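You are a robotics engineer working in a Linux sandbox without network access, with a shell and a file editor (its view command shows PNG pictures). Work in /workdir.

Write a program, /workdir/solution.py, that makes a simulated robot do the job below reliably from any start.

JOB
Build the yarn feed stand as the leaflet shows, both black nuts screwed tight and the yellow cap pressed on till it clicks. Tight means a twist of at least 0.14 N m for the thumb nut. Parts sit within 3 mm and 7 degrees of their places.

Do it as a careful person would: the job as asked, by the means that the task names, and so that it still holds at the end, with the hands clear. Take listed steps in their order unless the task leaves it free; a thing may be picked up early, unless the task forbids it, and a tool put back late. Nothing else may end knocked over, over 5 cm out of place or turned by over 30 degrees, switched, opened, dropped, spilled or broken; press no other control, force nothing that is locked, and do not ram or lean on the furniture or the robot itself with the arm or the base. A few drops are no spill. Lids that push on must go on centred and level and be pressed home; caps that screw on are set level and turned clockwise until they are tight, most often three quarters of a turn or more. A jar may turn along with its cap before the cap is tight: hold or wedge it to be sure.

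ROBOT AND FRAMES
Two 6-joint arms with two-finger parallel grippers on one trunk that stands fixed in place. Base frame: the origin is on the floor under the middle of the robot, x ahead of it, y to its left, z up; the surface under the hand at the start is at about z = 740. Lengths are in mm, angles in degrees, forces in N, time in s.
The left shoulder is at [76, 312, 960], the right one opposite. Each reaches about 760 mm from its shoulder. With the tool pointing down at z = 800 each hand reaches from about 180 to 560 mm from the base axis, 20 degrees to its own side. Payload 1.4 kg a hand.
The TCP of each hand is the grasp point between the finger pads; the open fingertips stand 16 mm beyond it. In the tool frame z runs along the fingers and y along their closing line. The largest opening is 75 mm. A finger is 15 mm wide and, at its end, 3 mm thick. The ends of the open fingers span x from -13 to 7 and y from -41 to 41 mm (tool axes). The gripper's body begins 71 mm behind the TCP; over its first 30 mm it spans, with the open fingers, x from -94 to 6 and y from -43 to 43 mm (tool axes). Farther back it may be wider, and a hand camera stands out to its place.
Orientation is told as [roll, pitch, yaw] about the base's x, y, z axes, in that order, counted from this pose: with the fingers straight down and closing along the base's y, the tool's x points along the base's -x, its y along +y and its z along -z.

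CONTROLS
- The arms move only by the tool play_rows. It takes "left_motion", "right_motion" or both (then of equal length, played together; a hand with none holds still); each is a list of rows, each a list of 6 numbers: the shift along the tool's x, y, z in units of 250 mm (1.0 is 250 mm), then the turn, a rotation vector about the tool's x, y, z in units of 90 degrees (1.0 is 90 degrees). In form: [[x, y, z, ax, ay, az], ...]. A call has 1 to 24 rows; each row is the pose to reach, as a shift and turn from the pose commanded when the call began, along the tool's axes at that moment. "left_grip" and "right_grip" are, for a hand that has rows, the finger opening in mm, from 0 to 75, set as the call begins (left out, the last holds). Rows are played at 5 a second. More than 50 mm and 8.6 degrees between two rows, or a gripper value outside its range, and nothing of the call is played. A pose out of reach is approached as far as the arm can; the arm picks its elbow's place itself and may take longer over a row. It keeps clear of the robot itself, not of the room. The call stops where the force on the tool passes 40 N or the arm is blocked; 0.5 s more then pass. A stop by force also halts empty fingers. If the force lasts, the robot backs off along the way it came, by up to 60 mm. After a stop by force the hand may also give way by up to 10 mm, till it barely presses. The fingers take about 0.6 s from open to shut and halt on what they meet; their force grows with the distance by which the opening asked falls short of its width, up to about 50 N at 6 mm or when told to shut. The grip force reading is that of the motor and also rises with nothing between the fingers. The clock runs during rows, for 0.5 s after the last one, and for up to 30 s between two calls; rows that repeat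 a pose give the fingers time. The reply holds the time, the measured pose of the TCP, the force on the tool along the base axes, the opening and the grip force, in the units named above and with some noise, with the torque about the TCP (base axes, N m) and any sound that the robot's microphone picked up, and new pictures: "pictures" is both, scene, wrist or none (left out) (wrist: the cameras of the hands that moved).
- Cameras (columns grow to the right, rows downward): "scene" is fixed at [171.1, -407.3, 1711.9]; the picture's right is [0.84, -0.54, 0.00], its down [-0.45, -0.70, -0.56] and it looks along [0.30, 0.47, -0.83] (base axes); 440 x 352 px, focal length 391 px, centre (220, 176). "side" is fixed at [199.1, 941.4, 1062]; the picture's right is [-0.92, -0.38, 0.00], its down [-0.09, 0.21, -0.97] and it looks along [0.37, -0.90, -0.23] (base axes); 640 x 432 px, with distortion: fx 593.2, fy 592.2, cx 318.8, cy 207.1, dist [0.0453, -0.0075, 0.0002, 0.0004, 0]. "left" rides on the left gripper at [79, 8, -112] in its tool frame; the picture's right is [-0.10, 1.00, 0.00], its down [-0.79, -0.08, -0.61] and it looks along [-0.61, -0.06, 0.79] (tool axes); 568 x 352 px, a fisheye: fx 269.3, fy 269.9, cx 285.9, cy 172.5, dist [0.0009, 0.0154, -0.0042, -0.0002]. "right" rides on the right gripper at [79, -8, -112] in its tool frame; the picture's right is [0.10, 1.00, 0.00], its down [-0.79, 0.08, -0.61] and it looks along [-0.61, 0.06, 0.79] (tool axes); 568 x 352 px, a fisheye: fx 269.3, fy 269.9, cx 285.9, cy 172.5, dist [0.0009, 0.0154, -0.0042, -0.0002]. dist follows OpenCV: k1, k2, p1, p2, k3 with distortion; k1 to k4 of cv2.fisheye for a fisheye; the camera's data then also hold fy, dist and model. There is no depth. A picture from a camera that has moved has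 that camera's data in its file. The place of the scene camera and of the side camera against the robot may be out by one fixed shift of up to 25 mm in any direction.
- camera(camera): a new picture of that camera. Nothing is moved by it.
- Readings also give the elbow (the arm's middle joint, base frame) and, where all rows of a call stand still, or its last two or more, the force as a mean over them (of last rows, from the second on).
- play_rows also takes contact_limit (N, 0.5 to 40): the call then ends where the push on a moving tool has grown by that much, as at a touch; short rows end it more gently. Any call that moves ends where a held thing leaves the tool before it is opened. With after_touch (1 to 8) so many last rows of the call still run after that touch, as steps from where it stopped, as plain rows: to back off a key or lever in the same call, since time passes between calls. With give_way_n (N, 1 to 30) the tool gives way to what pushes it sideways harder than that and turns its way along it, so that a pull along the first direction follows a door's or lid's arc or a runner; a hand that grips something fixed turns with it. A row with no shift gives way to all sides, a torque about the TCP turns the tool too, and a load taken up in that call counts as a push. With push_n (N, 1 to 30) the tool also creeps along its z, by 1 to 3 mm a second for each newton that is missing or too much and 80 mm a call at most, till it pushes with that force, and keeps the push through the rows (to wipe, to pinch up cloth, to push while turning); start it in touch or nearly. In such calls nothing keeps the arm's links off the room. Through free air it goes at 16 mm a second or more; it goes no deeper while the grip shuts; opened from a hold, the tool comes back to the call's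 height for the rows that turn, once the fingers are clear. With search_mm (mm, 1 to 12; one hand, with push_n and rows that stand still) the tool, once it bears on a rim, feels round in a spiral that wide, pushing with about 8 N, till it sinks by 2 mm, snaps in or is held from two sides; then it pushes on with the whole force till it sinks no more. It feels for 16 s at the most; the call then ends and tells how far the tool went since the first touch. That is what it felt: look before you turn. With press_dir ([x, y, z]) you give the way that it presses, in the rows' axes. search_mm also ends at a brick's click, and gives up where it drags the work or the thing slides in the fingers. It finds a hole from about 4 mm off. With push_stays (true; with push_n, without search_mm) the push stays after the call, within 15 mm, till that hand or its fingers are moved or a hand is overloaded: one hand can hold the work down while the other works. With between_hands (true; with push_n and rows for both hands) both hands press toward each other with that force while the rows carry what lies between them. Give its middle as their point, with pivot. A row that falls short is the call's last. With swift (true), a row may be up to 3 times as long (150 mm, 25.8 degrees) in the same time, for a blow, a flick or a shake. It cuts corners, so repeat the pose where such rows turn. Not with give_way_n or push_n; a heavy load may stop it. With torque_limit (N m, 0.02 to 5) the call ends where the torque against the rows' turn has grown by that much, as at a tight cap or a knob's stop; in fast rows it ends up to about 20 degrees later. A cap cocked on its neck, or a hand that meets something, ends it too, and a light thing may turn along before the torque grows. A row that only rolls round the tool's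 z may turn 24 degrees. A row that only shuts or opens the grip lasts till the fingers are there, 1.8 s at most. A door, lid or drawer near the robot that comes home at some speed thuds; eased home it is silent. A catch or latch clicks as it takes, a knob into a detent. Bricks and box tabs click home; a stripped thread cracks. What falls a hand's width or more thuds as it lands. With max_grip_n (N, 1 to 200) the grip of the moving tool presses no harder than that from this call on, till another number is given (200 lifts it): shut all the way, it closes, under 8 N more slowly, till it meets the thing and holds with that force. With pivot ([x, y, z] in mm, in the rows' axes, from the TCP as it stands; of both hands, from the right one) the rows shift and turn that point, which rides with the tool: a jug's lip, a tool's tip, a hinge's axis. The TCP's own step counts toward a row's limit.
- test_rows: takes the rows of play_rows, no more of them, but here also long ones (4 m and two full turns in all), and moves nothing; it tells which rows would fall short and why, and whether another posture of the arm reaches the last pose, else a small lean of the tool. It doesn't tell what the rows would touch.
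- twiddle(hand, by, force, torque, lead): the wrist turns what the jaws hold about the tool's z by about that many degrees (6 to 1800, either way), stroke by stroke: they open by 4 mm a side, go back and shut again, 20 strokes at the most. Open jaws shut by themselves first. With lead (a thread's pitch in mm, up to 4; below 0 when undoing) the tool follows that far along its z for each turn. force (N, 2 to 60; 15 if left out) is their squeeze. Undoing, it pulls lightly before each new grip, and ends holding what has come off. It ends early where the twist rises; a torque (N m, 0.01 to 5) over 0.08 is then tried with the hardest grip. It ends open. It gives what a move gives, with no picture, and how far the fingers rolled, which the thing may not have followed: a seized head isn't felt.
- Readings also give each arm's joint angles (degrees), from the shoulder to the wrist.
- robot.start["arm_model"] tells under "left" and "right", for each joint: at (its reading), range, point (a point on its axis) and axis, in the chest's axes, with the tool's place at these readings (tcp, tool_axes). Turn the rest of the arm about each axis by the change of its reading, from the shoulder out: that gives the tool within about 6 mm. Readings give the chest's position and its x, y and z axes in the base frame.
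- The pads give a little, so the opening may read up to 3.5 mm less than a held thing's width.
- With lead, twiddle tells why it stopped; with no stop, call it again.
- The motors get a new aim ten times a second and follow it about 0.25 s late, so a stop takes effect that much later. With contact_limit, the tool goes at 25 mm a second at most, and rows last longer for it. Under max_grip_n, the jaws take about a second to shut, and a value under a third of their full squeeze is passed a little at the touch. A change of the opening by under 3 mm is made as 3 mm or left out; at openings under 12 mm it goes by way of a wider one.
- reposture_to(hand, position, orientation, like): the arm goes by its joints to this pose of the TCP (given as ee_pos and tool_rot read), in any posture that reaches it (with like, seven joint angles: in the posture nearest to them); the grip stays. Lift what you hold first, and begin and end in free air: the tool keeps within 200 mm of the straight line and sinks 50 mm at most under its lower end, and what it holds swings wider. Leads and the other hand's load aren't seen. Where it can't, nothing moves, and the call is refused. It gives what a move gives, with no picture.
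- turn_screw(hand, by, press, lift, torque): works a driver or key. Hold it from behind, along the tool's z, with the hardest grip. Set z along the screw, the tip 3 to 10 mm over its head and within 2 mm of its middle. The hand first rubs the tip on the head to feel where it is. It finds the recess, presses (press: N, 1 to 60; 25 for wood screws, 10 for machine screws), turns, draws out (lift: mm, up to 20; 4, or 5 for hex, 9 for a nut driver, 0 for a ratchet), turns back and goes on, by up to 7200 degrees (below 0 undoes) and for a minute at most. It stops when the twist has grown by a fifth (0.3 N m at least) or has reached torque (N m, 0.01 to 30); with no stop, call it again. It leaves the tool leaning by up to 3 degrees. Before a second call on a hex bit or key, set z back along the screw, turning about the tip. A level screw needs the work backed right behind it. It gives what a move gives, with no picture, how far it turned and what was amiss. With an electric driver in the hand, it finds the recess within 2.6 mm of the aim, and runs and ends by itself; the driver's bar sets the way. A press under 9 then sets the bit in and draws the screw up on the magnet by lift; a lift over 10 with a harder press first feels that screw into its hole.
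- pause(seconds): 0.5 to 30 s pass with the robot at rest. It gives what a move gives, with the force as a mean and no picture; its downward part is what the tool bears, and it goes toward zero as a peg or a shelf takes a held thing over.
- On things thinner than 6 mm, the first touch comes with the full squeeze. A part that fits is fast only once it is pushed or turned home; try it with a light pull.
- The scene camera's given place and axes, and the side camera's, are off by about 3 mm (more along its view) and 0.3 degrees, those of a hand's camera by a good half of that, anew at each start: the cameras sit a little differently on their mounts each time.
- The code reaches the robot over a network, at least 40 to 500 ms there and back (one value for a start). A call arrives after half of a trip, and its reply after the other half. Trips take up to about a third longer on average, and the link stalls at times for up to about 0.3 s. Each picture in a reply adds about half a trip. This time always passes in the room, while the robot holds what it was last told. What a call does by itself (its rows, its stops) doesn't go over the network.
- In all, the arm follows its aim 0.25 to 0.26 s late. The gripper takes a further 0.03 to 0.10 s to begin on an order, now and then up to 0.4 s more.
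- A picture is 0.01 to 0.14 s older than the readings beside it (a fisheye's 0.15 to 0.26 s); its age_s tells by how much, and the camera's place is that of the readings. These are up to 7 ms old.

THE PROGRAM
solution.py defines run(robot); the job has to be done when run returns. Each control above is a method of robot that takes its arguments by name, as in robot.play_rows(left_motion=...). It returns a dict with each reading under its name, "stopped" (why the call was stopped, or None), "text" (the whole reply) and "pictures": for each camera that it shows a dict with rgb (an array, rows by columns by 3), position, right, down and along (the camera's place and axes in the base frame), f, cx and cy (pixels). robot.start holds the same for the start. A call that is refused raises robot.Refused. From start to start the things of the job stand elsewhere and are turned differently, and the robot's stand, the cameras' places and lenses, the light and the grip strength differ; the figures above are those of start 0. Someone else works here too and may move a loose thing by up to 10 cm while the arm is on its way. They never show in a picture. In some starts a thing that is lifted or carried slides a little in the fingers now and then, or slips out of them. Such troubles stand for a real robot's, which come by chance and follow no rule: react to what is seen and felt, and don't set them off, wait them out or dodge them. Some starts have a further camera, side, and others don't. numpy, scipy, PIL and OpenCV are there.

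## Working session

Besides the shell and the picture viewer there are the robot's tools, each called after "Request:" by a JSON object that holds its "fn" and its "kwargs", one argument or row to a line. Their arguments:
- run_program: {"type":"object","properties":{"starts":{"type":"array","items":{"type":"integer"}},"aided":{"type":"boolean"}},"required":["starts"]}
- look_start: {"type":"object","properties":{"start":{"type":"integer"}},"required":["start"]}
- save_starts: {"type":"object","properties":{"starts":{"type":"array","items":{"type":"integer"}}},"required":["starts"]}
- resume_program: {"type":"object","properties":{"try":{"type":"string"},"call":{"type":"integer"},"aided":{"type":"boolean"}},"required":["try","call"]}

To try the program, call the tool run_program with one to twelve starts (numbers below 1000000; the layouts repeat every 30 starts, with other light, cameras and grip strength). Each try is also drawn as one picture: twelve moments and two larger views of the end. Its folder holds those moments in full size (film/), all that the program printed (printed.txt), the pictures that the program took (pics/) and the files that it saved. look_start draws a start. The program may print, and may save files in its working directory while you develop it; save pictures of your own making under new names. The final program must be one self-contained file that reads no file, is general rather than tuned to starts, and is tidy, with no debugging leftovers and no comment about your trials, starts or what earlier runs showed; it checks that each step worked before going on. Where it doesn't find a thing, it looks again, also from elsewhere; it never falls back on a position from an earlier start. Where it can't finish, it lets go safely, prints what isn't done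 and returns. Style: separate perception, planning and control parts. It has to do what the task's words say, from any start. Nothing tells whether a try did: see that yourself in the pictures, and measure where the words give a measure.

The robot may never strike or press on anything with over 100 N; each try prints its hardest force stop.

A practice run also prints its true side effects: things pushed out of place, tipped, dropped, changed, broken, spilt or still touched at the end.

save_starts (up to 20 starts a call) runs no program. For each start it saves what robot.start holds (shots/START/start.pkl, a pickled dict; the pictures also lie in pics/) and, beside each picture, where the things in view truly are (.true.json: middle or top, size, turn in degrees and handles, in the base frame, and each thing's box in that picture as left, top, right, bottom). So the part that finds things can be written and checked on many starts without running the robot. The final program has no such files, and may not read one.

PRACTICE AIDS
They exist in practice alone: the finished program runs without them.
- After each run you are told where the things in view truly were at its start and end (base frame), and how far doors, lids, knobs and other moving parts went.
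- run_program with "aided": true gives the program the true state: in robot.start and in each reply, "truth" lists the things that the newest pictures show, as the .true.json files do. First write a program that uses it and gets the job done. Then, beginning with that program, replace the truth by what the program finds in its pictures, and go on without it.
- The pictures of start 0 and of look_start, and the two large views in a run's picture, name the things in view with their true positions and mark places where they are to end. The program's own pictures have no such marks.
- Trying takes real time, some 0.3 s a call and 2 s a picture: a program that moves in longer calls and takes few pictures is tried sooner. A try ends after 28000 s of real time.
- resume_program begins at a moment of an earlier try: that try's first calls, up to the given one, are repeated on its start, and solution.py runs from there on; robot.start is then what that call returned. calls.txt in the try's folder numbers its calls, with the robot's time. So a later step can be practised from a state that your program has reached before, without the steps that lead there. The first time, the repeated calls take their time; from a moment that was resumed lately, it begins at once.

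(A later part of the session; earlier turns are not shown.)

Request:
{"fn": "run_program", "kwargs": {
  "starts": [1056,1057,1058,1059,1060,1061,1062,1063,1066,1074,1077,1104]
}}

```text
start 1056: the program ran to its end; ended at 1562 s after 646 calls; force stops 0; side effects: none; picture: runs/037_start1056/film.png
truly, at the start (base frame, mm): feed stand base middle [524.0, 36.0, 779.0], turned -88.0 degrees; tension disc middle [366.0, 278.0, 752.0], turned -76.0 degrees; wax ring middle [393.0, 172.0, 754.0], turned -76.0 degrees; brass weight middle [353.0, 332.0, 753.0], turned -76.0 degrees; cone seat middle [559.0, 217.0, 745.0], turned -96.0 degrees; yarn cone middle [757.0, -216.0, 785.0], turned -108.0 degrees; tension disc middle [378.0, -288.0, 752.0], turned -99.0 degrees; wax ring middle [396.0, -179.0, 754.0], turned -99.0 degrees; brass weight middle [369.0, -342.0, 753.0], turned -99.0 degrees; cone seat middle [562.0, -199.0, 745.0], turned -85.0 degrees; yarn cone middle [643.0, 241.0, 785.0], turned -92.0 degrees; square mast middle [711.0, -98.0, 837.0], turned -88.0 degrees; guide bar middle [497.0, 385.0, 747.0], turned -106.0 degrees; thumb nut middle [380.0, 225.0, 754.0], turned -76.0 degrees; thumb nut middle [387.0, -234.0, 754.0], turned -99.0 degrees; mast cap middle [517.0, -286.0, 748.0], turned -69.0 degrees
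truly, at the end (base frame, mm): feed stand base middle [524.0, 36.0, 779.0], turned -88.0 degrees; tension disc middle [482.0, 80.0, 770.0], turned -92.0 degrees; wax ring middle [483.0, 80.0, 781.0], turned -92.0 degrees; brass weight middle [483.0, 80.0, 792.0], turned -110.0 degrees; cone seat middle [555.0, 128.0, 759.0], turned -101.0 degrees; yarn cone middle [555.0, 126.0, 810.0], turned -74.0 degrees; tension disc middle [486.0, -11.0, 770.0], turned -74.0 degrees; wax ring middle [486.0, -11.0, 781.0], turned -94.0 degrees; brass weight middle [485.0, -10.0, 792.0], turned -54.0 degrees; cone seat middle [562.0, -53.0, 759.0], turned -90.0 degrees; yarn cone middle [562.0, -53.0, 810.0], turned -128.0 degrees; square mast middle [559.0, 38.0, 845.0], turned -88.0 degrees; guide bar middle [559.0, 38.0, 921.0], turned 92.0 degrees; thumb nut middle [482.0, 80.0, 808.0], turned -70.0 degrees; thumb nut middle [486.0, -10.0, 808.0], turned -86.0 degrees; mast cap middle [559.0, 38.0, 936.0], turned -46.0 degrees
red cone: a pose is out of the right arm's reach
red cone: the right arm did not finish a move: stopped in row 8 (right hand): the arm was blocked; the commanded pose is now the measured one

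start 1057: the program ran to its end; ended at 1577 s after 616 calls; force stops 0; side effects: none; picture: runs/037_start1057/film.png
truly, at the start (base frame, mm): feed stand base middle [492.0, 30.0, 779.0], turned -92.0 degrees; tension disc middle [427.0, 343.0, 752.0], turned -63.0 degrees; wax ring middle [478.0, 245.0, 754.0], turned -63.0 degrees; brass weight middle [402.0, 392.0, 753.0], turned -63.0 degrees; cone seat middle [560.0, 215.0, 745.0], turned -90.0 degrees; yarn cone middle [638.0, -323.0, 785.0], turned -89.0 degrees; tension disc middle [442.0, -305.0, 752.0], turned -79.0 degrees; wax ring middle [420.0, -197.0, 754.0], turned -79.0 degrees; brass weight middle [453.0, -359.0, 753.0], turned -79.0 degrees; cone seat middle [540.0, -200.0, 745.0], turned -97.0 degrees; yarn cone middle [636.0, 170.0, 785.0], turned -92.0 degrees; square mast middle [675.0, -147.0, 837.0], turned -69.0 degrees; guide bar middle [604.0, 401.0, 747.0], turned -102.0 degrees; thumb nut middle [453.0, 294.0, 754.0], turned -63.0 degrees; thumb nut middle [431.0, -251.0, 754.0], turned -79.0 degrees; mast cap middle [532.0, -261.0, 748.0], turned -109.0 degrees
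truly, at the end (base frame, mm): feed stand base middle [492.0, 30.0, 779.0], turned -92.0 degrees; tension disc middle [454.0, 76.0, 770.0], turned -97.0 degrees; wax ring middle [453.0, 76.0, 781.0], turned -82.0 degrees; brass weight middle [454.0, 77.0, 792.0], turned -105.0 degrees; cone seat middle [530.0, 119.0, 759.0], turned -102.0 degrees; yarn cone middle [530.0, 118.0, 810.0], turned -40.0 degrees; tension disc middle [450.0, -14.0, 770.0], turned -50.0 degrees; wax ring middle [451.0, -13.0, 781.0], turned -53.0 degrees; brass weight middle [450.0, -13.0, 792.0], turned -29.0 degrees; cone seat middle [524.0, -61.0, 759.0], turned -89.0 degrees; yarn cone middle [525.0, -62.0, 810.0], turned -125.0 degrees; square mast middle [527.0, 29.0, 845.0], turned -92.0 degrees; guide bar middle [527.0, 29.0, 921.0], turned 87.0 degrees; thumb nut middle [453.0, 77.0, 808.0], turned -81.0 degrees; thumb nut middle [451.0, -13.0, 808.0], turned -25.0 degrees; mast cap middle [527.0, 29.0, 936.0], turned -81.0 degrees

start 1058: the program ran to its end; ended at 1587 s after 630 calls; force stops 0; side effects: none; picture: runs/037_start1058/film.png
truly, at the start (base frame, mm): feed stand base middle [496.0, 31.0, 779.0], turned -91.0 degrees; tension disc middle [420.0, 312.0, 752.0], turned -121.0 degrees; wax ring middle [364.0, 218.0, 754.0], turned -121.0 degrees; brass weight middle [449.0, 360.0, 753.0], turned -121.0 degrees; cone seat middle [555.0, 212.0, 745.0], turned -110.0 degrees; yarn cone middle [702.0, -240.0, 785.0], turned -119.0 degrees; tension disc middle [360.0, -222.0, 752.0], turned -87.0 degrees; wax ring middle [355.0, -113.0, 754.0], turned -87.0 degrees; brass weight middle [363.0, -277.0, 753.0], turned -87.0 degrees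; cone seat middle [450.0, -194.0, 745.0], turned -110.0 degrees; yarn cone middle [633.0, 204.0, 785.0], turned -91.0 degrees; square mast middle [734.0, -106.0, 837.0], turned -125.0 degrees; guide bar middle [607.0, 385.0, 747.0], turned -101.0 degrees; thumb nut middle [392.0, 265.0, 754.0], turned -121.0 degrees; thumb nut middle [357.0, -168.0, 754.0], turned -87.0 degrees; mast cap middle [491.0, -297.0, 748.0], turned -53.0 degrees
truly, at the end (base frame, mm): feed stand base middle [496.0, 31.0, 779.0], turned -91.0 degrees; tension disc middle [457.0, 77.0, 770.0], turned -167.0 degrees; wax ring middle [456.0, 77.0, 781.0], turned -143.0 degrees; brass weight middle [456.0, 77.0, 792.0], turned -161.0 degrees; cone seat middle [532.0, 121.0, 759.0], turned -123.0 degrees; yarn cone middle [533.0, 120.0, 810.0], turned -81.0 degrees; tension disc middle [455.0, -14.0, 770.0], turned -74.0 degrees; wax ring middle [455.0, -13.0, 781.0], turned -92.0 degrees; brass weight middle [455.0, -13.0, 792.0], turned -70.0 degrees; cone seat middle [529.0, -60.0, 759.0], turned -93.0 degrees; yarn cone middle [530.0, -60.0, 810.0], turned -124.0 degrees; square mast middle [531.0, 30.0, 845.0], turned 179.0 degrees; guide bar middle [530.0, 30.0, 921.0], turned 90.0 degrees; thumb nut middle [456.0, 77.0, 808.0], turned -117.0 degrees; thumb nut middle [455.0, -13.0, 808.0], turned -60.0 degrees; mast cap middle [531.0, 30.0, 936.0], turned -26.0 degrees

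start 1059: the program ran to its end; ended at 1762 s after 714 calls; force stops 0; side effects: none; picture: runs/037_start1059/film.png
truly, at the start (base frame, mm): feed stand base middle [491.0, 85.0, 779.0], turned -87.0 degrees; tension disc middle [352.0, 370.0, 752.0], turned -89.0 degrees; wax ring middle [353.0, 260.0, 754.0], turned -89.0 degrees; brass weight middle [351.0, 425.0, 753.0], turned -89.0 degrees; cone seat middle [635.0, 188.0, 745.0], turned -79.0 degrees; yarn cone middle [700.0, -220.0, 785.0], turned -61.0 degrees; tension disc middle [395.0, -228.0, 752.0], turned -90.0 degrees; wax ring middle [395.0, -118.0, 754.0], turned -90.0 degrees; brass weight middle [395.0, -283.0, 753.0], turned -90.0 degrees; cone seat middle [613.0, -118.0, 745.0], turned -65.0 degrees; yarn cone middle [611.0, 350.0, 785.0], turned -114.0 degrees; square mast middle [713.0, -51.0, 837.0], turned -59.0 degrees; guide bar middle [471.0, 426.0, 747.0], turned -110.0 degrees; thumb nut middle [352.0, 315.0, 754.0], turned -89.0 degrees; thumb nut middle [395.0, -173.0, 754.0], turned -90.0 degrees; mast cap middle [546.0, -261.0, 748.0], turned -103.0 degrees
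truly, at the end (base frame, mm): feed stand base middle [491.0, 85.0, 779.0], turned -87.0 degrees; tension disc middle [449.0, 128.0, 770.0], turned -124.0 degrees; wax ring middle [448.0, 127.0, 781.0], turned -110.0 degrees; brass weight middle [448.0, 128.0, 792.0], turned -129.0 degrees; cone seat middle [521.0, 176.0, 759.0], turned -78.0 degrees; yarn cone middle [521.0, 175.0, 810.0], turned -21.0 degrees; tension disc middle [453.0, 37.0, 770.0], turned -60.0 degrees; wax ring middle [453.0, 37.0, 781.0], turned -80.0 degrees; brass weight middle [453.0, 37.0, 792.0], turned -36.0 degrees; cone seat middle [530.0, -4.0, 759.0], turned -55.0 degrees; yarn cone middle [531.0, -5.0, 810.0], turned -153.0 degrees; square mast middle [526.0, 87.0, 845.0], turned -87.0 degrees; guide bar middle [526.0, 87.0, 921.0], turned 93.0 degrees; thumb nut middle [449.0, 128.0, 808.0], turned -105.0 degrees; thumb nut middle [453.0, 38.0, 808.0], turned -32.0 degrees; mast cap middle [526.0, 87.0, 936.0], turned -63.0 degrees
guide bar: the left arm did not finish a move: a pose was out of reach

start 1060: the program ran to its end; ended at 1514 s after 618 calls; force stops 0; side effects: none; picture: runs/037_start1060/film.png
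truly, at the start (base frame, mm): feed stand base middle [517.0, 32.0, 779.0], turned -94.0 degrees; tension disc middle [409.0, 342.0, 752.0], turned -56.0 degrees; wax ring middle [470.0, 251.0, 754.0], turned -56.0 degrees; brass weight middle [379.0, 388.0, 753.0], turned -56.0 degrees; cone seat middle [584.0, 211.0, 745.0], turned -96.0 degrees; yarn cone middle [627.0, -288.0, 785.0], turned -84.0 degrees; tension disc middle [448.0, -265.0, 752.0], turned -85.0 degrees; wax ring middle [438.0, -155.0, 754.0], turned -85.0 degrees; brass weight middle [453.0, -319.0, 753.0], turned -85.0 degrees; cone seat middle [650.0, -132.0, 745.0], turned -75.0 degrees; yarn cone middle [670.0, 259.0, 785.0], turned -88.0 degrees; square mast middle [751.0, -63.0, 837.0], turned -71.0 degrees; guide bar middle [603.0, 406.0, 747.0], turned -71.0 degrees; thumb nut middle [439.0, 296.0, 754.0], turned -56.0 degrees; thumb nut middle [443.0, -210.0, 754.0], turned -85.0 degrees; mast cap middle [546.0, -235.0, 748.0], turned -119.0 degrees
truly, at the end (base frame, mm): feed stand base middle [517.0, 31.0, 779.0], turned -94.0 degrees; tension disc middle [480.0, 79.0, 770.0], turned -81.0 degrees; wax ring middle [480.0, 79.0, 781.0], turned -68.0 degrees; brass weight middle [480.0, 79.0, 792.0], turned -105.0 degrees; cone seat middle [558.0, 119.0, 759.0], turned -95.0 degrees; yarn cone middle [559.0, 119.0, 810.0], turned -46.0 degrees; tension disc middle [473.0, -10.0, 770.0], turned -63.0 degrees; wax ring middle [473.0, -11.0, 781.0], turned -60.0 degrees; brass weight middle [474.0, -11.0, 792.0], turned -37.0 degrees; cone seat middle [546.0, -61.0, 759.0], turned -57.0 degrees; yarn cone middle [544.0, -61.0, 810.0], turned -121.0 degrees; square mast middle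 [551.0, 29.0, 845.0], turned -94.0 degrees; guide bar middle [551.0, 29.0, 921.0], turned -94.0 degrees; thumb nut middle [480.0, 79.0, 808.0], turned -71.0 degrees; thumb nut middle [473.0, -11.0, 808.0], turned -35.0 degrees; mast cap middle [551.0, 29.0, 936.0], turned -91.0 degrees

start 1061: the program ran to its end; ended at 1810 s after 632 calls; force stops 0; side effects: none; picture: runs/037_start1061/film.png
truly, at the start (base frame, mm): feed stand base middle [501.0, 23.0, 779.0], turned -90.0 degrees; tension disc middle [444.0, 309.0, 752.0], turned -97.0 degrees; wax ring middle [430.0, 200.0, 754.0], turned -97.0 degrees; brass weight middle [451.0, 363.0, 753.0], turned -97.0 degrees; cone seat middle [554.0, 204.0, 745.0], turned -80.0 degrees; yarn cone middle [696.0, -178.0, 785.0], turned -122.0 degrees; tension disc middle [367.0, -254.0, 752.0], turned -94.0 degrees; wax ring middle [374.0, -144.0, 754.0], turned -94.0 degrees; brass weight middle [363.0, -308.0, 753.0], turned -94.0 degrees; cone seat middle [602.0, -179.0, 745.0], turned -98.0 degrees; yarn cone middle [637.0, 261.0, 785.0], turned -105.0 degrees; square mast middle [707.0, -50.0, 837.0], turned -102.0 degrees; guide bar middle [589.0, 410.0, 747.0], turned -116.0 degrees; thumb nut middle [437.0, 254.0, 754.0], turned -97.0 degrees; thumb nut middle [371.0, -199.0, 754.0], turned -94.0 degrees; mast cap middle [442.0, -191.0, 748.0], turned -66.0 degrees
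truly, at the end (base frame, mm): feed stand base middle [501.0, 23.0, 779.0], turned -90.0 degrees; tension disc middle [460.0, 68.0, 770.0], turned -134.0 degrees; wax ring middle [461.0, 67.0, 781.0], turned -117.0 degrees; brass weight middle [461.0, 68.0, 792.0], turned -136.0 degrees; cone seat middle [535.0, 113.0, 759.0], turned -75.0 degrees; yarn cone middle [536.0, 112.0, 810.0], turned -90.0 degrees; tension disc middle [461.0, -22.0, 770.0], turned -57.0 degrees; wax ring middle [461.0, -23.0, 781.0], turned -98.0 degrees; brass weight middle [461.0, -22.0, 792.0], turned -54.0 degrees; cone seat middle [536.0, -68.0, 759.0], turned -78.0 degrees; yarn cone middle [535.0, -66.0, 810.0], turned -144.0 degrees; square mast middle [536.0, 23.0, 845.0], turned -90.0 degrees; guide bar middle [536.0, 22.0, 921.0], turned 91.0 degrees; thumb nut middle [461.0, 67.0, 808.0], turned -87.0 degrees; thumb nut middle [461.0, -23.0, 808.0], turned -49.0 degrees; mast cap middle [536.0, 23.0, 936.0], turned -55.0 degrees
cone seat: the cone seat is not where it was

start 1062: the program ran to its end; ended at 1830 s after 674 calls; force stops 0; side effects: none; picture: runs/037_start1062/film.png
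truly, at the start (base frame, mm): feed stand base middle [508.0, 27.0, 779.0], turned -96.0 degrees; tension disc middle [458.0, 348.0, 752.0], turned -107.0 degrees; wax ring middle [425.0, 243.0, 754.0], turned -107.0 degrees; brass weight middle [474.0, 400.0, 753.0], turned -107.0 degrees; cone seat middle [560.0, 215.0, 745.0], turned -90.0 degrees; yarn cone middle [696.0, -218.0, 785.0], turned -113.0 degrees; tension disc middle [443.0, -296.0, 752.0], turned -105.0 degrees; wax ring middle [471.0, -190.0, 754.0], turned -105.0 degrees; brass weight middle [429.0, -349.0, 753.0], turned -105.0 degrees; cone seat middle [568.0, -193.0, 745.0], turned -120.0 degrees; yarn cone middle [637.0, 242.0, 785.0], turned -87.0 degrees; square mast middle [719.0, -100.0, 837.0], turned -108.0 degrees; guide bar middle [590.0, 411.0, 747.0], turned -91.0 degrees; thumb nut middle [442.0, 295.0, 754.0], turned -107.0 degrees; thumb nut middle [457.0, -243.0, 754.0], turned -105.0 degrees; mast cap middle [571.0, -277.0, 748.0], turned -67.0 degrees
truly, at the end (base frame, mm): feed stand base middle [508.0, 27.0, 779.0], turned -96.0 degrees; tension disc middle [474.0, 76.0, 770.0], turned -144.0 degrees; wax ring middle [474.0, 77.0, 781.0], turned -126.0 degrees; brass weight middle [474.0, 77.0, 792.0], turned -146.0 degrees; cone seat middle [553.0, 113.0, 759.0], turned -96.0 degrees; yarn cone middle [554.0, 112.0, 810.0], turned -89.0 degrees; tension disc middle [464.0, -13.0, 770.0], turned -81.0 degrees; wax ring middle [464.0, -13.0, 781.0], turned -69.0 degrees; brass weight middle [464.0, -13.0, 792.0], turned -60.0 degrees; cone seat middle [534.0, -67.0, 759.0], turned -106.0 degrees; yarn cone middle [534.0, -67.0, 810.0], turned -114.0 degrees; square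 mast middle [543.0, 24.0, 845.0], turned -96.0 degrees; guide bar middle [544.0, 24.0, 921.0], turned 83.0 degrees; thumb nut middle [474.0, 76.0, 808.0], turned -103.0 degrees; thumb nut middle [464.0, -13.0, 808.0], turned -58.0 degrees; mast cap middle [543.0, 24.0, 936.0], turned -33.0 degrees
guide bar: the bar does not go over the tenon

start 1063: the program ran to its end; ended at 1812 s after 641 calls; force stops 0; side effects: none; picture: runs/037_start1063/film.png
truly, at the start (base frame, mm): feed stand base middle [507.0, 27.0, 779.0], turned -89.0 degrees; tension disc middle [388.0, 336.0, 752.0], turned -87.0 degrees; wax ring middle [393.0, 226.0, 754.0], turned -87.0 degrees; brass weight middle [385.0, 391.0, 753.0], turned -87.0 degrees; cone seat middle [513.0, 251.0, 745.0], turned -98.0 degrees; yarn cone middle [706.0, -261.0, 785.0], turned -66.0 degrees; tension disc middle [365.0, -177.0, 752.0], turned -98.0 degrees; wax ring middle [379.0, -67.0, 754.0], turned -98.0 degrees; brass weight middle [358.0, -231.0, 753.0], turned -98.0 degrees; cone seat middle [662.0, -42.0, 745.0], turned -81.0 degrees; yarn cone middle [637.0, 234.0, 785.0], turned -75.0 degrees; square mast middle [677.0, -131.0, 837.0], turned -75.0 degrees; guide bar middle [575.0, 393.0, 747.0], turned -89.0 degrees; thumb nut middle [390.0, 281.0, 754.0], turned -87.0 degrees; thumb nut middle [372.0, -122.0, 754.0], turned -98.0 degrees; mast cap middle [505.0, -285.0, 748.0], turned -64.0 degrees
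truly, at the end (base frame, mm): feed stand base middle [507.0, 27.0, 779.0], turned -89.0 degrees; tension disc middle [466.0, 72.0, 770.0], turned -129.0 degrees; wax ring middle [466.0, 72.0, 781.0], turned -105.0 degrees; brass weight middle [466.0, 72.0, 792.0], turned -130.0 degrees; cone seat middle [540.0, 118.0, 759.0], turned -110.0 degrees; yarn cone middle [541.0, 117.0, 810.0], turned -28.0 degrees; tension disc middle [467.0, -18.0, 770.0], turned -78.0 degrees; wax ring middle [467.0, -18.0, 781.0], turned -98.0 degrees; brass weight middle [466.0, -18.0, 792.0], turned -79.0 degrees; cone seat middle [543.0, -62.0, 759.0], turned -62.0 degrees; yarn cone middle [543.0, -63.0, 810.0], turned -107.0 degrees; square mast middle [541.0, 28.0, 845.0], turned -89.0 degrees; guide bar middle [541.0, 28.0, 921.0], turned 91.0 degrees; thumb nut middle [466.0, 72.0, 808.0], turned -88.0 degrees; thumb nut middle [467.0, -18.0, 808.0], turned -76.0 degrees; mast cap middle [541.0, 28.0, 936.0], turned -37.0 degrees
thumb nut: the thumb nut is not where it was

start 1066: the program ran to its end; ended at 1646 s after 640 calls; force stops 0; side effects: none; picture: runs/037_start1066/film.png
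truly, at the start (base frame, mm): feed stand base middle [516.0, 29.0, 779.0], turned -94.0 degrees; tension disc middle [404.0, 350.0, 752.0], turned -84.0 degrees; wax ring middle [416.0, 240.0, 754.0], turned -84.0 degrees; brass weight middle [398.0, 404.0, 753.0], turned -84.0 degrees; cone seat middle [643.0, 148.0, 745.0], turned -89.0 degrees; yarn cone middle [626.0, -297.0, 785.0], turned -124.0 degrees; tension disc middle [443.0, -286.0, 752.0], turned -111.0 degrees; wax ring middle [484.0, -184.0, 754.0], turned -111.0 degrees; brass weight middle [423.0, -337.0, 753.0], turned -111.0 degrees; cone seat middle [567.0, -171.0, 745.0], turned -102.0 degrees; yarn cone middle [640.0, 276.0, 785.0], turned -74.0 degrees; square mast middle [674.0, -140.0, 837.0], turned -115.0 degrees; guide bar middle [537.0, 385.0, 747.0], turned -76.0 degrees; thumb nut middle [410.0, 295.0, 754.0], turned -84.0 degrees; thumb nut middle [464.0, -235.0, 754.0], turned -111.0 degrees; mast cap middle [555.0, -280.0, 748.0], turned -80.0 degrees
truly, at the end (base frame, mm): feed stand base middle [516.0, 29.0, 779.0], turned -94.0 degrees; tension disc middle [478.0, 77.0, 770.0], turned -120.0 degrees; wax ring middle [478.0, 77.0, 781.0], turned -100.0 degrees; brass weight middle [478.0, 77.0, 792.0], turned -120.0 degrees; cone seat middle [557.0, 117.0, 759.0], turned -64.0 degrees; yarn cone middle [557.0, 116.0, 810.0], turned -91.0 degrees; tension disc middle [473.0, -12.0, 770.0], turned -63.0 degrees; wax ring middle [473.0, -13.0, 781.0], turned -83.0 degrees; brass weight middle [473.0, -13.0, 792.0], turned -67.0 degrees; cone seat middle [545.0, -63.0, 759.0], turned -87.0 degrees; yarn cone middle [546.0, -63.0, 810.0], turned -110.0 degrees; square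 mast middle [550.0, 27.0, 845.0], turned -94.0 degrees; guide bar middle [551.0, 27.0, 921.0], turned -93.0 degrees; thumb nut middle [479.0, 77.0, 808.0], turned -101.0 degrees; thumb nut middle [473.0, -13.0, 808.0], turned -60.0 degrees; mast cap middle [550.0, 27.0, 936.0], turned -42.0 degrees
cone seat: the cone seat is not where it was
cone seat: the left arm did not finish a move: stopped in row 8 (left hand): the held thing left the tool; the commanded pose is now the measured one
cap: the cap is not where it was

start 1074: the program ran to its end; ended at 1696 s after 618 calls; force stops 0; side effects: none; picture: runs/037_start1074/film.png
truly, at the start (base frame, mm): feed stand base middle [508.0, 36.0, 779.0], turned -88.0 degrees; tension disc middle [430.0, 332.0, 752.0], turned -114.0 degrees; wax ring middle [386.0, 232.0, 754.0], turned -114.0 degrees; brass weight middle [453.0, 382.0, 753.0], turned -114.0 degrees; cone seat middle [642.0, 179.0, 745.0], turned -93.0 degrees; yarn cone middle [618.0, -233.0, 785.0], turned -89.0 degrees; tension disc middle [412.0, -285.0, 752.0], turned -80.0 degrees; wax ring middle [392.0, -177.0, 754.0], turned -80.0 degrees; brass weight middle [421.0, -339.0, 753.0], turned -80.0 degrees; cone seat middle [519.0, -192.0, 745.0], turned -80.0 degrees; yarn cone middle [549.0, 304.0, 785.0], turned -110.0 degrees; square mast middle [672.0, -88.0, 837.0], turned -90.0 degrees; guide bar middle [628.0, 389.0, 747.0], turned -84.0 degrees; thumb nut middle [408.0, 282.0, 754.0], turned -114.0 degrees; thumb nut middle [402.0, -231.0, 754.0], turned -80.0 degrees; mast cap middle [523.0, -289.0, 748.0], turned -79.0 degrees
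truly, at the end (base frame, mm): feed stand base middle [507.0, 36.0, 779.0], turned -88.0 degrees; tension disc middle [466.0, 79.0, 770.0], turned -149.0 degrees; wax ring middle [466.0, 79.0, 781.0], turned -121.0 degrees; brass weight middle [465.0, 79.0, 792.0], turned -149.0 degrees; cone seat middle [539.0, 127.0, 759.0], turned -87.0 degrees; yarn cone middle [538.0, 126.0, 810.0], turned -54.0 degrees; tension disc middle [469.0, -11.0, 770.0], turned -54.0 degrees; wax ring middle [469.0, -11.0, 781.0], turned -74.0 degrees; brass weight middle [469.0, -11.0, 792.0], turned -35.0 degrees; cone seat middle [547.0, -53.0, 759.0], turned -75.0 degrees; yarn cone middle [546.0, -53.0, 810.0], turned -146.0 degrees; square mast middle [542.0, 37.0, 845.0], turned -88.0 degrees; guide bar middle [542.0, 37.0, 921.0], turned 92.0 degrees; thumb nut middle [466.0, 79.0, 808.0], turned -111.0 degrees; thumb nut middle [469.0, -11.0, 808.0], turned -35.0 degrees; mast cap middle [542.0, 37.0, 936.0], turned -52.0 degrees
cap: the cap is not where it was

start 1077: the program ran to its end; ended at 1814 s after 675 calls; force stops 0; side effects: none; picture: runs/037_start1077/film.png
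truly, at the start (base frame, mm): feed stand base middle [504.0, 36.0, 779.0], turned -88.0 degrees; tension disc middle [367.0, 271.0, 752.0], turned -91.0 degrees; wax ring middle [365.0, 161.0, 754.0], turned -91.0 degrees; brass weight middle [368.0, 326.0, 753.0], turned -91.0 degrees; cone seat middle [500.0, 231.0, 745.0], turned -77.0 degrees; yarn cone middle [683.0, -293.0, 785.0], turned -129.0 degrees; tension disc middle [441.0, -292.0, 752.0], turned -91.0 degrees; wax ring middle [443.0, -182.0, 754.0], turned -91.0 degrees; brass weight middle [440.0, -347.0, 753.0], turned -91.0 degrees; cone seat middle [582.0, -192.0, 745.0], turned -90.0 degrees; yarn cone middle [631.0, 208.0, 785.0], turned -91.0 degrees; square mast middle [676.0, -137.0, 837.0], turned -111.0 degrees; guide bar middle [579.0, 378.0, 747.0], turned -80.0 degrees; thumb nut middle [366.0, 216.0, 754.0], turned -91.0 degrees; thumb nut middle [442.0, -237.0, 754.0], turned -91.0 degrees; mast cap middle [516.0, -289.0, 748.0], turned -92.0 degrees
truly, at the end (base frame, mm): feed stand base middle [504.0, 36.0, 779.0], turned -88.0 degrees; tension disc middle [463.0, 80.0, 770.0], turned -104.0 degrees; wax ring middle [463.0, 79.0, 781.0], turned -92.0 degrees; brass weight middle [462.0, 80.0, 792.0], turned -127.0 degrees; cone seat middle [536.0, 127.0, 759.0], turned -96.0 degrees; yarn cone middle [537.0, 128.0, 810.0], turned -88.0 degrees; tension disc middle [465.0, -10.0, 770.0], turned -53.0 degrees; wax ring middle [465.0, -10.0, 781.0], turned -72.0 degrees; brass weight middle [465.0, -10.0, 792.0], turned -53.0 degrees; cone seat middle [542.0, -54.0, 759.0], turned -68.0 degrees; yarn cone middle [542.0, -54.0, 810.0], turned -120.0 degrees; square mast middle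 [539.0, 37.0, 845.0], turned -88.0 degrees; guide bar middle [539.0, 36.0, 921.0], turned -88.0 degrees; thumb nut middle [463.0, 80.0, 808.0], turned -83.0 degrees; thumb nut middle [465.0, -10.0, 808.0], turned -45.0 degrees; mast cap middle [539.0, 37.0, 936.0], turned -59.0 degrees
cone seat: the cone seat is not where it was

start 1104: the program ran to its end; ended at 1719 s after 644 calls; force stops 0; side effects: none; picture: runs/037_start1104/film.png
truly, at the start (base frame, mm): feed stand base middle [508.0, 36.0, 779.0], turned -88.0 degrees; tension disc middle [430.0, 332.0, 752.0], turned -114.0 degrees; wax ring middle [386.0, 231.0, 754.0], turned -114.0 degrees; brass weight middle [453.0, 382.0, 753.0], turned -114.0 degrees; cone seat middle [642.0, 179.0, 745.0], turned -93.0 degrees; yarn cone middle [618.0, -234.0, 785.0], turned -89.0 degrees; tension disc middle [411.0, -285.0, 752.0], turned -80.0 degrees; wax ring middle [392.0, -177.0, 754.0], turned -80.0 degrees; brass weight middle [421.0, -340.0, 753.0], turned -80.0 degrees; cone seat middle [519.0, -192.0, 745.0], turned -80.0 degrees; yarn cone middle [550.0, 304.0, 785.0], turned -111.0 degrees; square mast middle [672.0, -88.0, 837.0], turned -90.0 degrees; guide bar middle [628.0, 389.0, 747.0], turned -84.0 degrees; thumb nut middle [408.0, 282.0, 754.0], turned -114.0 degrees; thumb nut middle [402.0, -231.0, 754.0], turned -80.0 degrees; mast cap middle [523.0, -289.0, 748.0], turned -79.0 degrees
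truly, at the end (base frame, mm): feed stand base middle [507.0, 36.0, 779.0], turned -88.0 degrees; tension disc middle [465.0, 79.0, 770.0], turned -149.0 degrees; wax ring middle [466.0, 79.0, 781.0], turned -130.0 degrees; brass weight middle [466.0, 79.0, 792.0], turned -149.0 degrees; cone seat middle [538.0, 127.0, 759.0], turned -88.0 degrees; yarn cone middle [540.0, 128.0, 810.0], turned -55.0 degrees; tension disc middle [470.0, -11.0, 770.0], turned -54.0 degrees; wax ring middle [470.0, -11.0, 781.0], turned -53.0 degrees; brass weight middle [469.0, -12.0, 792.0], turned -35.0 degrees; cone seat middle [546.0, -53.0, 759.0], turned -75.0 degrees; yarn cone middle [546.0, -53.0, 810.0], turned -147.0 degrees; square mast middle [542.0, 37.0, 845.0], turned -88.0 degrees; guide bar middle [543.0, 37.0, 921.0], turned -88.0 degrees; thumb nut middle [466.0, 79.0, 808.0], turned -111.0 degrees; thumb nut middle [469.0, -11.0, 808.0], turned -29.0 degrees; mast cap middle [542.0, 37.0, 936.0], turned -44.0 degrees
guide bar: the guide bar is not where it was
```

```bash
cd /workdir; md5sum solution.py; ls runs/037_start1056; ls runs/037_start1056/pics 2>/dev/null | wc -l; head -c 900 runs/037_start1056/calls.txt; echo; grep -c . runs/037_start1056/calls.txt; grep -n -i "block\|reach" runs/037_start1056/calls.txt | cut -c1-200 | head; for d in runs/037_*; do echo $d $(grep -c -i "not done\|giving up" $d/printed.txt); done
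```

```text
921e30ee5f5584dc91a7dc490b297de3  solution.py
calls.txt
film
film.png
pics
printed.txt
solution.py
388
1 1.4 s play_rows
2 3.0 s play_rows
3 4.1 s play_rows
4 10.4 s play_rows
5 12.0 s play_rows
6 13.0 s play_rows
7 16.9 s play_rows
8 17.9 s play_rows
9 20.8 s play_rows
10 22.0 s play_rows
11 25.2 s play_rows
12 27.4 s play_rows
13 30.4 s play_rows
14 31.4 s play_rows
15 35.2 s play_rows
16 36.2 s play_rows
17 40.3 s play_rows
18 41.7 s play_rows
19 44.2 s play_rows
20 45.2 s play_rows
21 48.9 s play_rows
22 50.0 s play_rows
23 52.8 s play_rows
24 54.8 s play_rows
25 55.8 s play_rows
26 58.0 s play_rows
27 61.6 s play_rows
28 64.6 s play_rows
29 65.6 s play_rows
30 69.7 s play_rows
31 70.7 s play_rows
32 75.0 s play_rows
33 76.8 s play_rows
34 79.1 s play_rows
35 80.6 s play_rows
36 81.8 s play_rows
37 83.7 s play_rows
38 84.7 s play_rows
39 90.5 s play_rows
40 91.9 s play_rows
41 94.5 s play_rows
42 95.5 s play_rows
43 99.4 s play_rows
44 100.4 s play_rows
45 103.4 s play_rows
46 105.4 s
646
runs/037_start1056 0
runs/037_start1057 0
runs/037_start1058 0
runs/037_start1059 0
runs/037_start1060 0
runs/037_start1061 0
runs/037_start1062 0
runs/037_start1063 0
runs/037_start1066 0
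runs/037_start1074 0
runs/037_start1077 0
runs/037_start1104 0
```

View /workdir/runs/037_start1056/film.png

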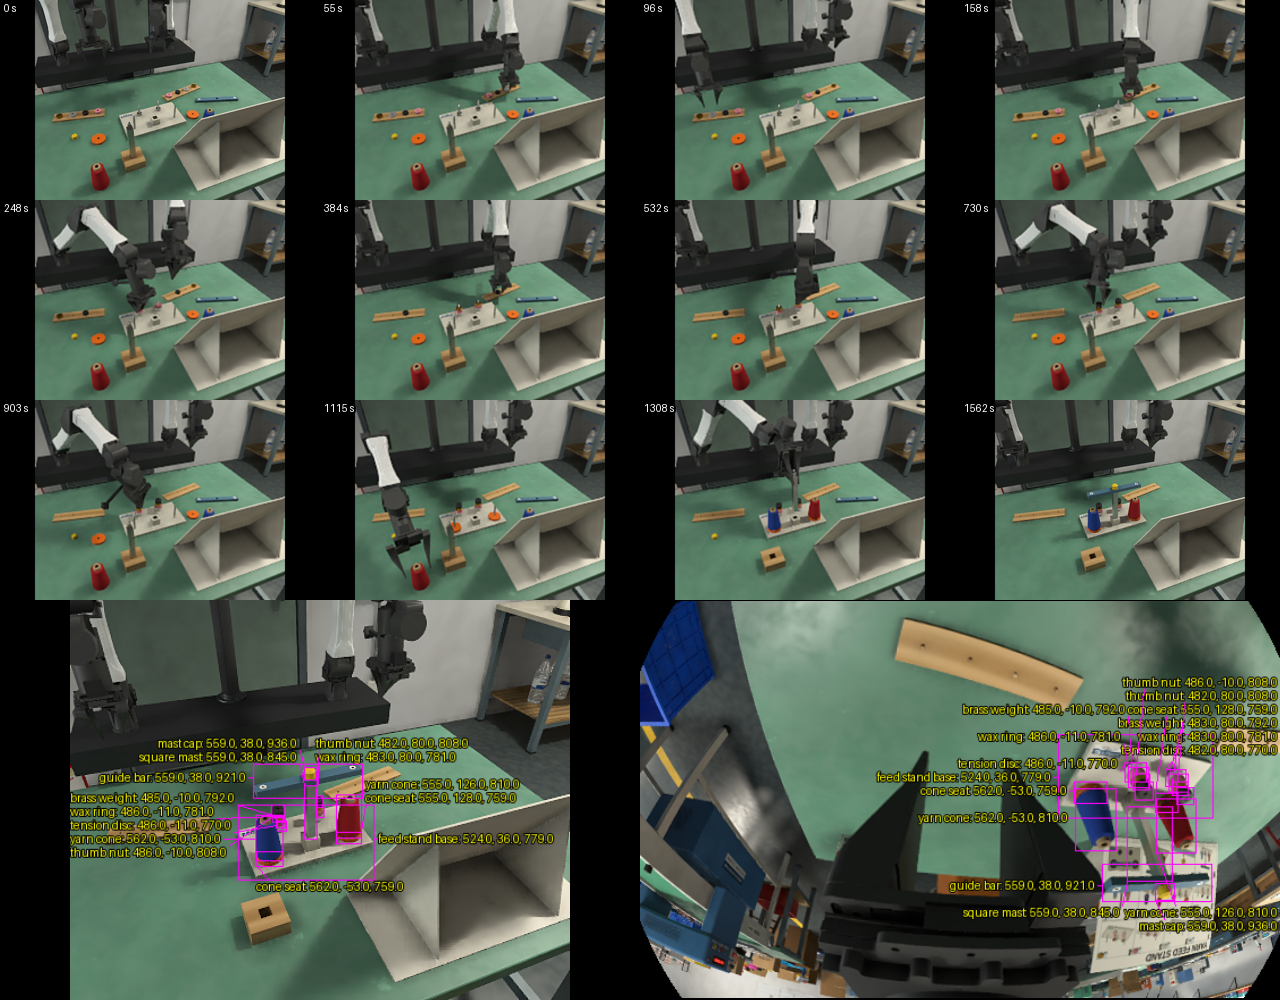

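```bash
cd /workdir; awk '$2>1085 && $2<1175' runs/037_start1056/calls.txt | tr '\n' ';'; echo; cat tmp/pp.py; ls runs/037_start1056/pics | grep png | awk -F_ '$1>440 && $1<520' | tr '\n' ' '; ls runs/037_start1056/pics | sed -n '1,6p;$p'
```

```text
443 1086.9 s play_rows;444 1089.2 s play_rows;445 1091.1 s play_rows;446 1092.5 s play_rows;447 1093.7 s play_rows;448 1095.5 s play_rows;449 1096.5 s play_rows;450 1101.6 s play_rows;451 1102.7 s play_rows;452 1108.2 s play_rows;453 1110.0 s play_rows;454 1111.0 s play_rows;455 1114.5 s play_rows;456 1115.6 s play_rows;457 1117.1 s play_rows;458 1118.3 s play_rows;459 1119.4 s play_rows;460 1122.2 s play_rows;461 1123.1 s reposture_to;462 1123.9 s reposture_to;463 1125.2 s play_rows;464 1126.4 s play_rows;465 1129.5 s play_rows;466 1132.9 s play_rows;467 1134.0 s play_rows;468 1137.6 s play_rows;469 1138.6 s play_rows;470 1142.2 s play_rows;471 1143.2 s play_rows;472 1146.8 s play_rows;473 1147.8 s play_rows;474 1151.4 s play_rows;475 1152.5 s play_rows;476 1155.3 s play_rows;477 1156.3 s play_rows;478 1158.3 s play_rows;479 1159.5 s play_rows;480 1160.8 s play_rows;481 1166.5 s play_rows;482 1168.5 s play_rows;483 1171.3 s play_rows;484 1172.3 s play_rows;
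"""pp.py RUN name... : plain-run pictures (turned by 180) -> tmp/m.png"""
import sys,glob,numpy as np,cv2
ims=[]
for a in sys.argv[1:]:
    if 'start' in a: d='/workdir/runs/'+a+'/pics/'; continue
    a,_,c=a.partition('@')
    for f in sorted(glob.glob(d+a+'*.png')):
        im=cv2.imread(f)[::-1,::-1]; x,y,w=[int(v) for v in c.split(',')] if c else (284,176,568); sc=480/w
        big=cv2.warpAffine(np.ascontiguousarray(im),np.array([[sc,0,240-sc*x],[0,sc,150-sc*y]]),(480,300),flags=cv2.INTER_CUBIC)
        cv2.putText(big,f.split('/')[-1][:-4],(5,18),0,.6,(0,255,255),2); ims.append(big)
while len(ims)%3: ims.append(ims[0]*0)
cv2.imwrite('/workdir/tmp/m.png',np.vstack([np.hstack(ims[i:i+3]) for i in range(0,len(ims),3)]))
441_right.png 453_left.png 453_right.png 457_left.png 459_left.png 462_left.png 470_left.png 470_right.png 472_left.png 472_right.png 480_left.png 480_right.png 484_right.png 486_right.png 490_right.png 496_left.png 496_right.png 498_left.png 498_right.png 506_left.png 506_right.png 511_right.png 514_right.png 000_left.json
000_left.png
000_right.json
000_right.png
000_scene.json
000_scene.png
708_right.png
```

```bash
cd /workdir; ls runs/037_start1056/pics | grep png | awk -F_ '$1>500 && $1<550' | tr '\n' ' '; python3 tmp/pp.py 037_start1056 $(ls runs/037_start1056/pics | grep right.png | awk -F_ '$1>507 && $1<545 {print $1"_r"}' | head -9); grep -n -A22 "checkpoint red cone" runs/031_start1026/notes.txt | cut -c1-150; grep -A8 "checkpoint red cone" runs/025_start186/notes.txt | cut -c1-150
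```

```text
506_left.png 506_right.png 511_right.png 514_right.png 525_right.png 527_right.png 529_right.png 531_right.png 533_right.png 535_right.png 542_left.png 542_right.png 545_left.png 545_right.png 266:[499 1242] checkpoint red cone right
267-[499 1242] taker [np.float64(2.7), np.float64(inf)]
268-[499 1242] plan right red cone 65
269-[505 1261] take red cone [  3.91   0.33 -10.53]
270-[505 1261] TROUBLE a pose is out of the right arm's reach
271-[509 1268] STOPPED stopped in row 8 (right hand): the arm was blocked; the commanded pose
272-[511 1269] TROUBLE the right arm did not finish a move: stopped in row 8 (right hand): the arm was blocked; the commanded pose is now the measured
273-[513 1272] taker [np.float64(3.4), np.float64(inf), np.float64(4.2)]
274-[513 1272] plan right red cone 70
275-[517 1283] shifted right block [ 0.4 -2.6 -0.   0.   0.   2. ] 0.59 7
276-[517 1283] take red cone [ 2.43 -2.92 -2.54]
277-[519 1288] take red cone [ 5.92 -2.99 -1.23]
278-[521 1293] take red cone [-1.07 -1.55 -0.92]
279-[523 1298] take red cone [ 2.99 -2.15 -0.54]
280-[525 1302]   shut True 42.4 [56.11 -0.08 23.48]
281-[527 1306]   lifted [ 0.65 -0.12 19.03] [ 0.01  0.02 -0.11]
282-[531 1318] held red cone True True [56.69 -0.33 23.69] 42.4 0.6
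283-[533 1323] held red cone True True [56.91 -0.31 23.55] 42.4 0.36
284-[534 1327]    entered? [1.89 0.97] 7.2 7.2 [-3.3 -1.7  0.2]
285-[535 1329]    lower [ 0.68 -0.48 31.39] [-0.82 -0.65  0.79]
286-[536 1331]    lower [0.71 0.61 4.08] [0.15 0.21 0.78]
287-[537 1333]    lower [-0.54  0.14 -0.17] [-1.76 -1.27  2.07]
288-[541 1339] confirm True [ 0.14  0.88 -0.84] 0.4
[433 1094] checkpoint red cone right
[433 1094] taker [np.float64(2.7), np.float64(inf)]
[433 1094] plan right red cone 65
[439 1112] take red cone [-5.75 -0.84 -6.91]
[439 1112] TROUBLE a pose is out of the right arm's reach
[443 1119] STOPPED stopped in row 8 (right hand): the arm was blocked; the commanded pose
[445 1121] TROUBLE the right arm did not finish a move: stopped in row 8 (right hand): the arm was blocked; the commanded pose is now the measured one
[447 1123] taker [np.float64(3.3), np.float64(inf), np.float64(4.3)]
[447 1123] plan right red cone 70
```

View /workdir/tmp/m.png

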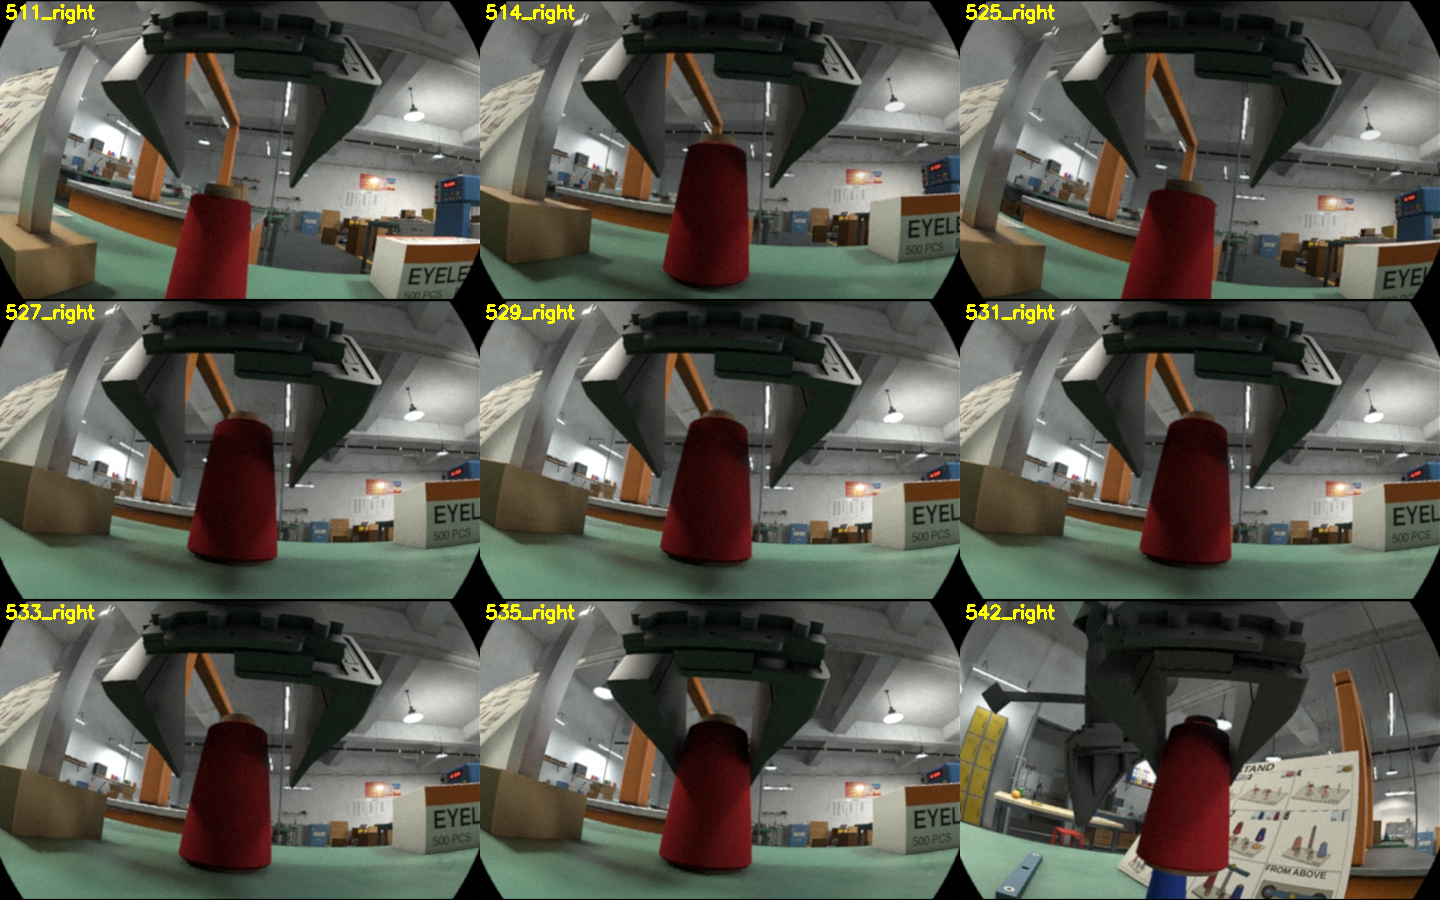

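View /workdir/runs/037_start1066/film.png

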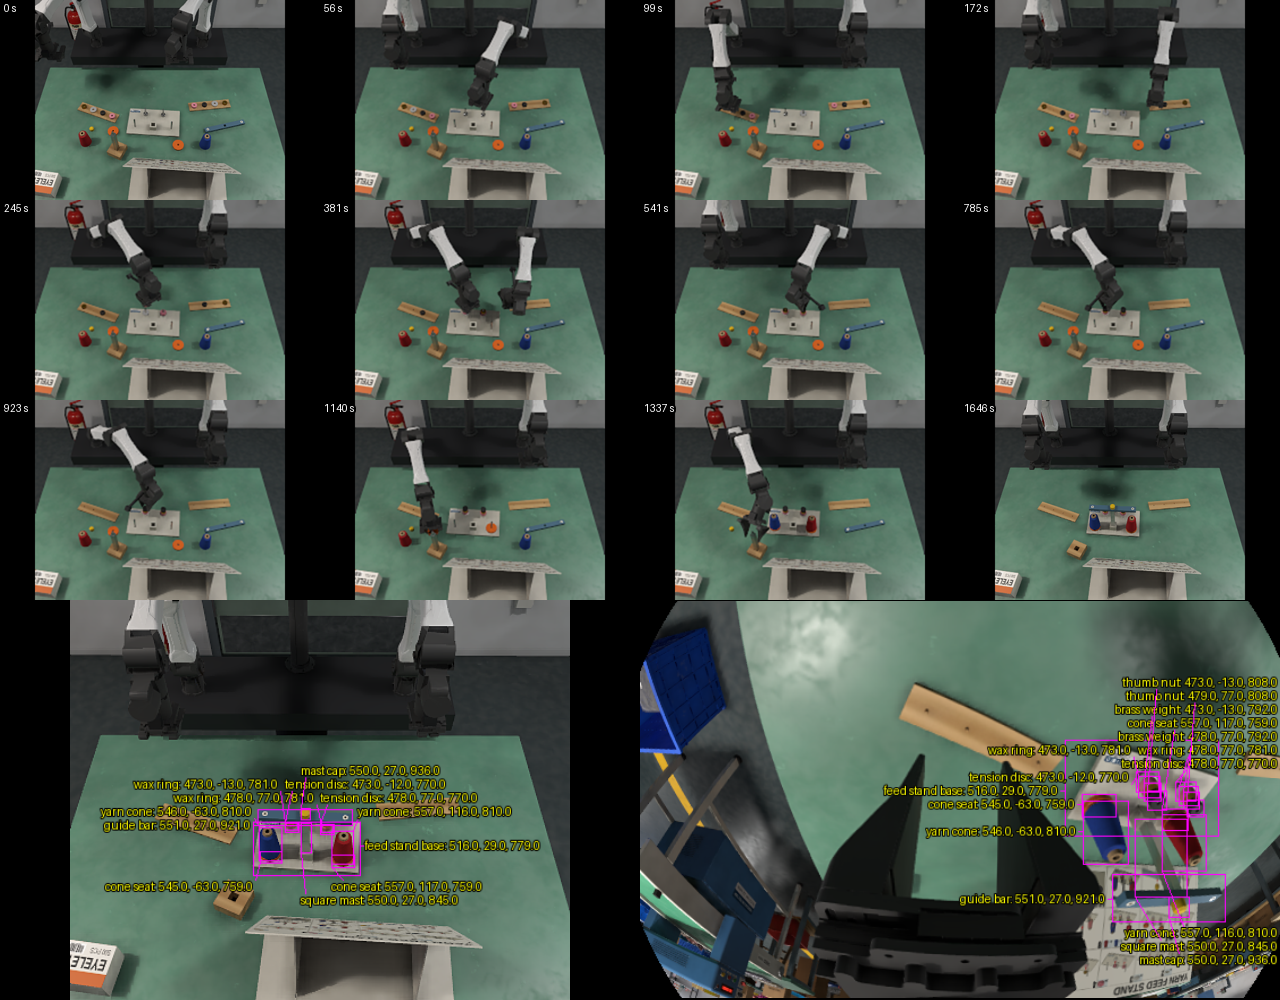

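```bash
cd /workdir; cmp solution.py runs/037_start1066/solution.py && echo "same as the file that was run"; python3 -m py_compile solution.py && echo compiles; awk 'length>120' solution.py | wc -l; grep -n -i "note(\|open(\|pickle\|truth\|imwrite\|debug\|todo\|earlier run\|start [0-9]" solution.py; grep -n "print(" solution.py; grep -n "  # \|^# [A-Za-z]" solution.py | cut -c1-150
```

```text
same as the file that was run
compiles
0
1792:                print(f"{kind}: {trouble}")
2356:        print(f"Giving up: {trouble}.")
2358:            print(f"Not done: {kind} on the {place.name}.")
25:LEAFLET_X = 660.0  # the leaflet stands beyond this line
31:# Geometry
252:# Models: each shape stands on z = 0 of its own frame
255:# Ranges of hue (degrees), saturation, and brightness against the table's.
285:        self.lengthwise = 1.0 * (high - low > 8 * np.median(high - low))  # the axis of a long shape, else zeros
326:# Places on the base; its x runs to the right along the long side, its y to the rear.
364:WEIGHTS = {"mast": 1.3, "guide bar": 0.85, "red cone": 0.65, "blue cone": 0.65}  # the other parts are light
368:# The gripper in tool axes. A finger's sections are (z, far x, near x, thickness).
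378:TRUNK = Box(150, 480, TABLE_Z, 1030)  # in the base frame
399:# Perception
420:        green = (red * blue < 0.77) & (smooth[..., 1] > 45)  # a warm or cool cast leaves this product much the same
632:        self.only_from = None  # a small thing seen from this one point alone may be a mere likeness
633:        self.place, self.seated = None, False  # where it has been put, and whether it has been seen to sit there
634:        self.span = 0.0  # the fingers' opening when they took it
1138:# Planning
1288:    EASY = np.radians([[-80, -20, 35, -78, 20, -100], [80, 90, 150, 78, 160, 100]])  # joint ranges for detours
1520:# Control
1528:    STIFFNESS = np.array([80.0, 80.0, 80.0, 10.0, 10.0, 10.0])  # N m per radian
1537:        # Every fine move ends with the joints running in these senses; the trim makes up for what they still trail.
1743:# Job
1749:    RESISTING, TIGHT = 0.15, 0.28  # N m as read; the wrist's own friction makes up to 0.1 of it
1834:    # ---------------------------------------------------------------- finding
1914:    # ---------------------------------------------------------------- taking
1977:        run_ins = np.interp(-(thing.pose @ grip)[2, 2], [0.25, 0.65], [1.3, 2.5])  # a level camera has to be low
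2050:    # ---------------------------------------------------------------- fitting
2163:    # ---------------------------------------------------------------- the nuts
2259:    # ---------------------------------------------------------------- the bar and the cap
2269:        if taker.hand.opening < 50:  # it has been away, with its fingers shut, for a better view
2286:        if not by_faces(bar):  # a level hand can back off no farther, and may still lie along the bar
```

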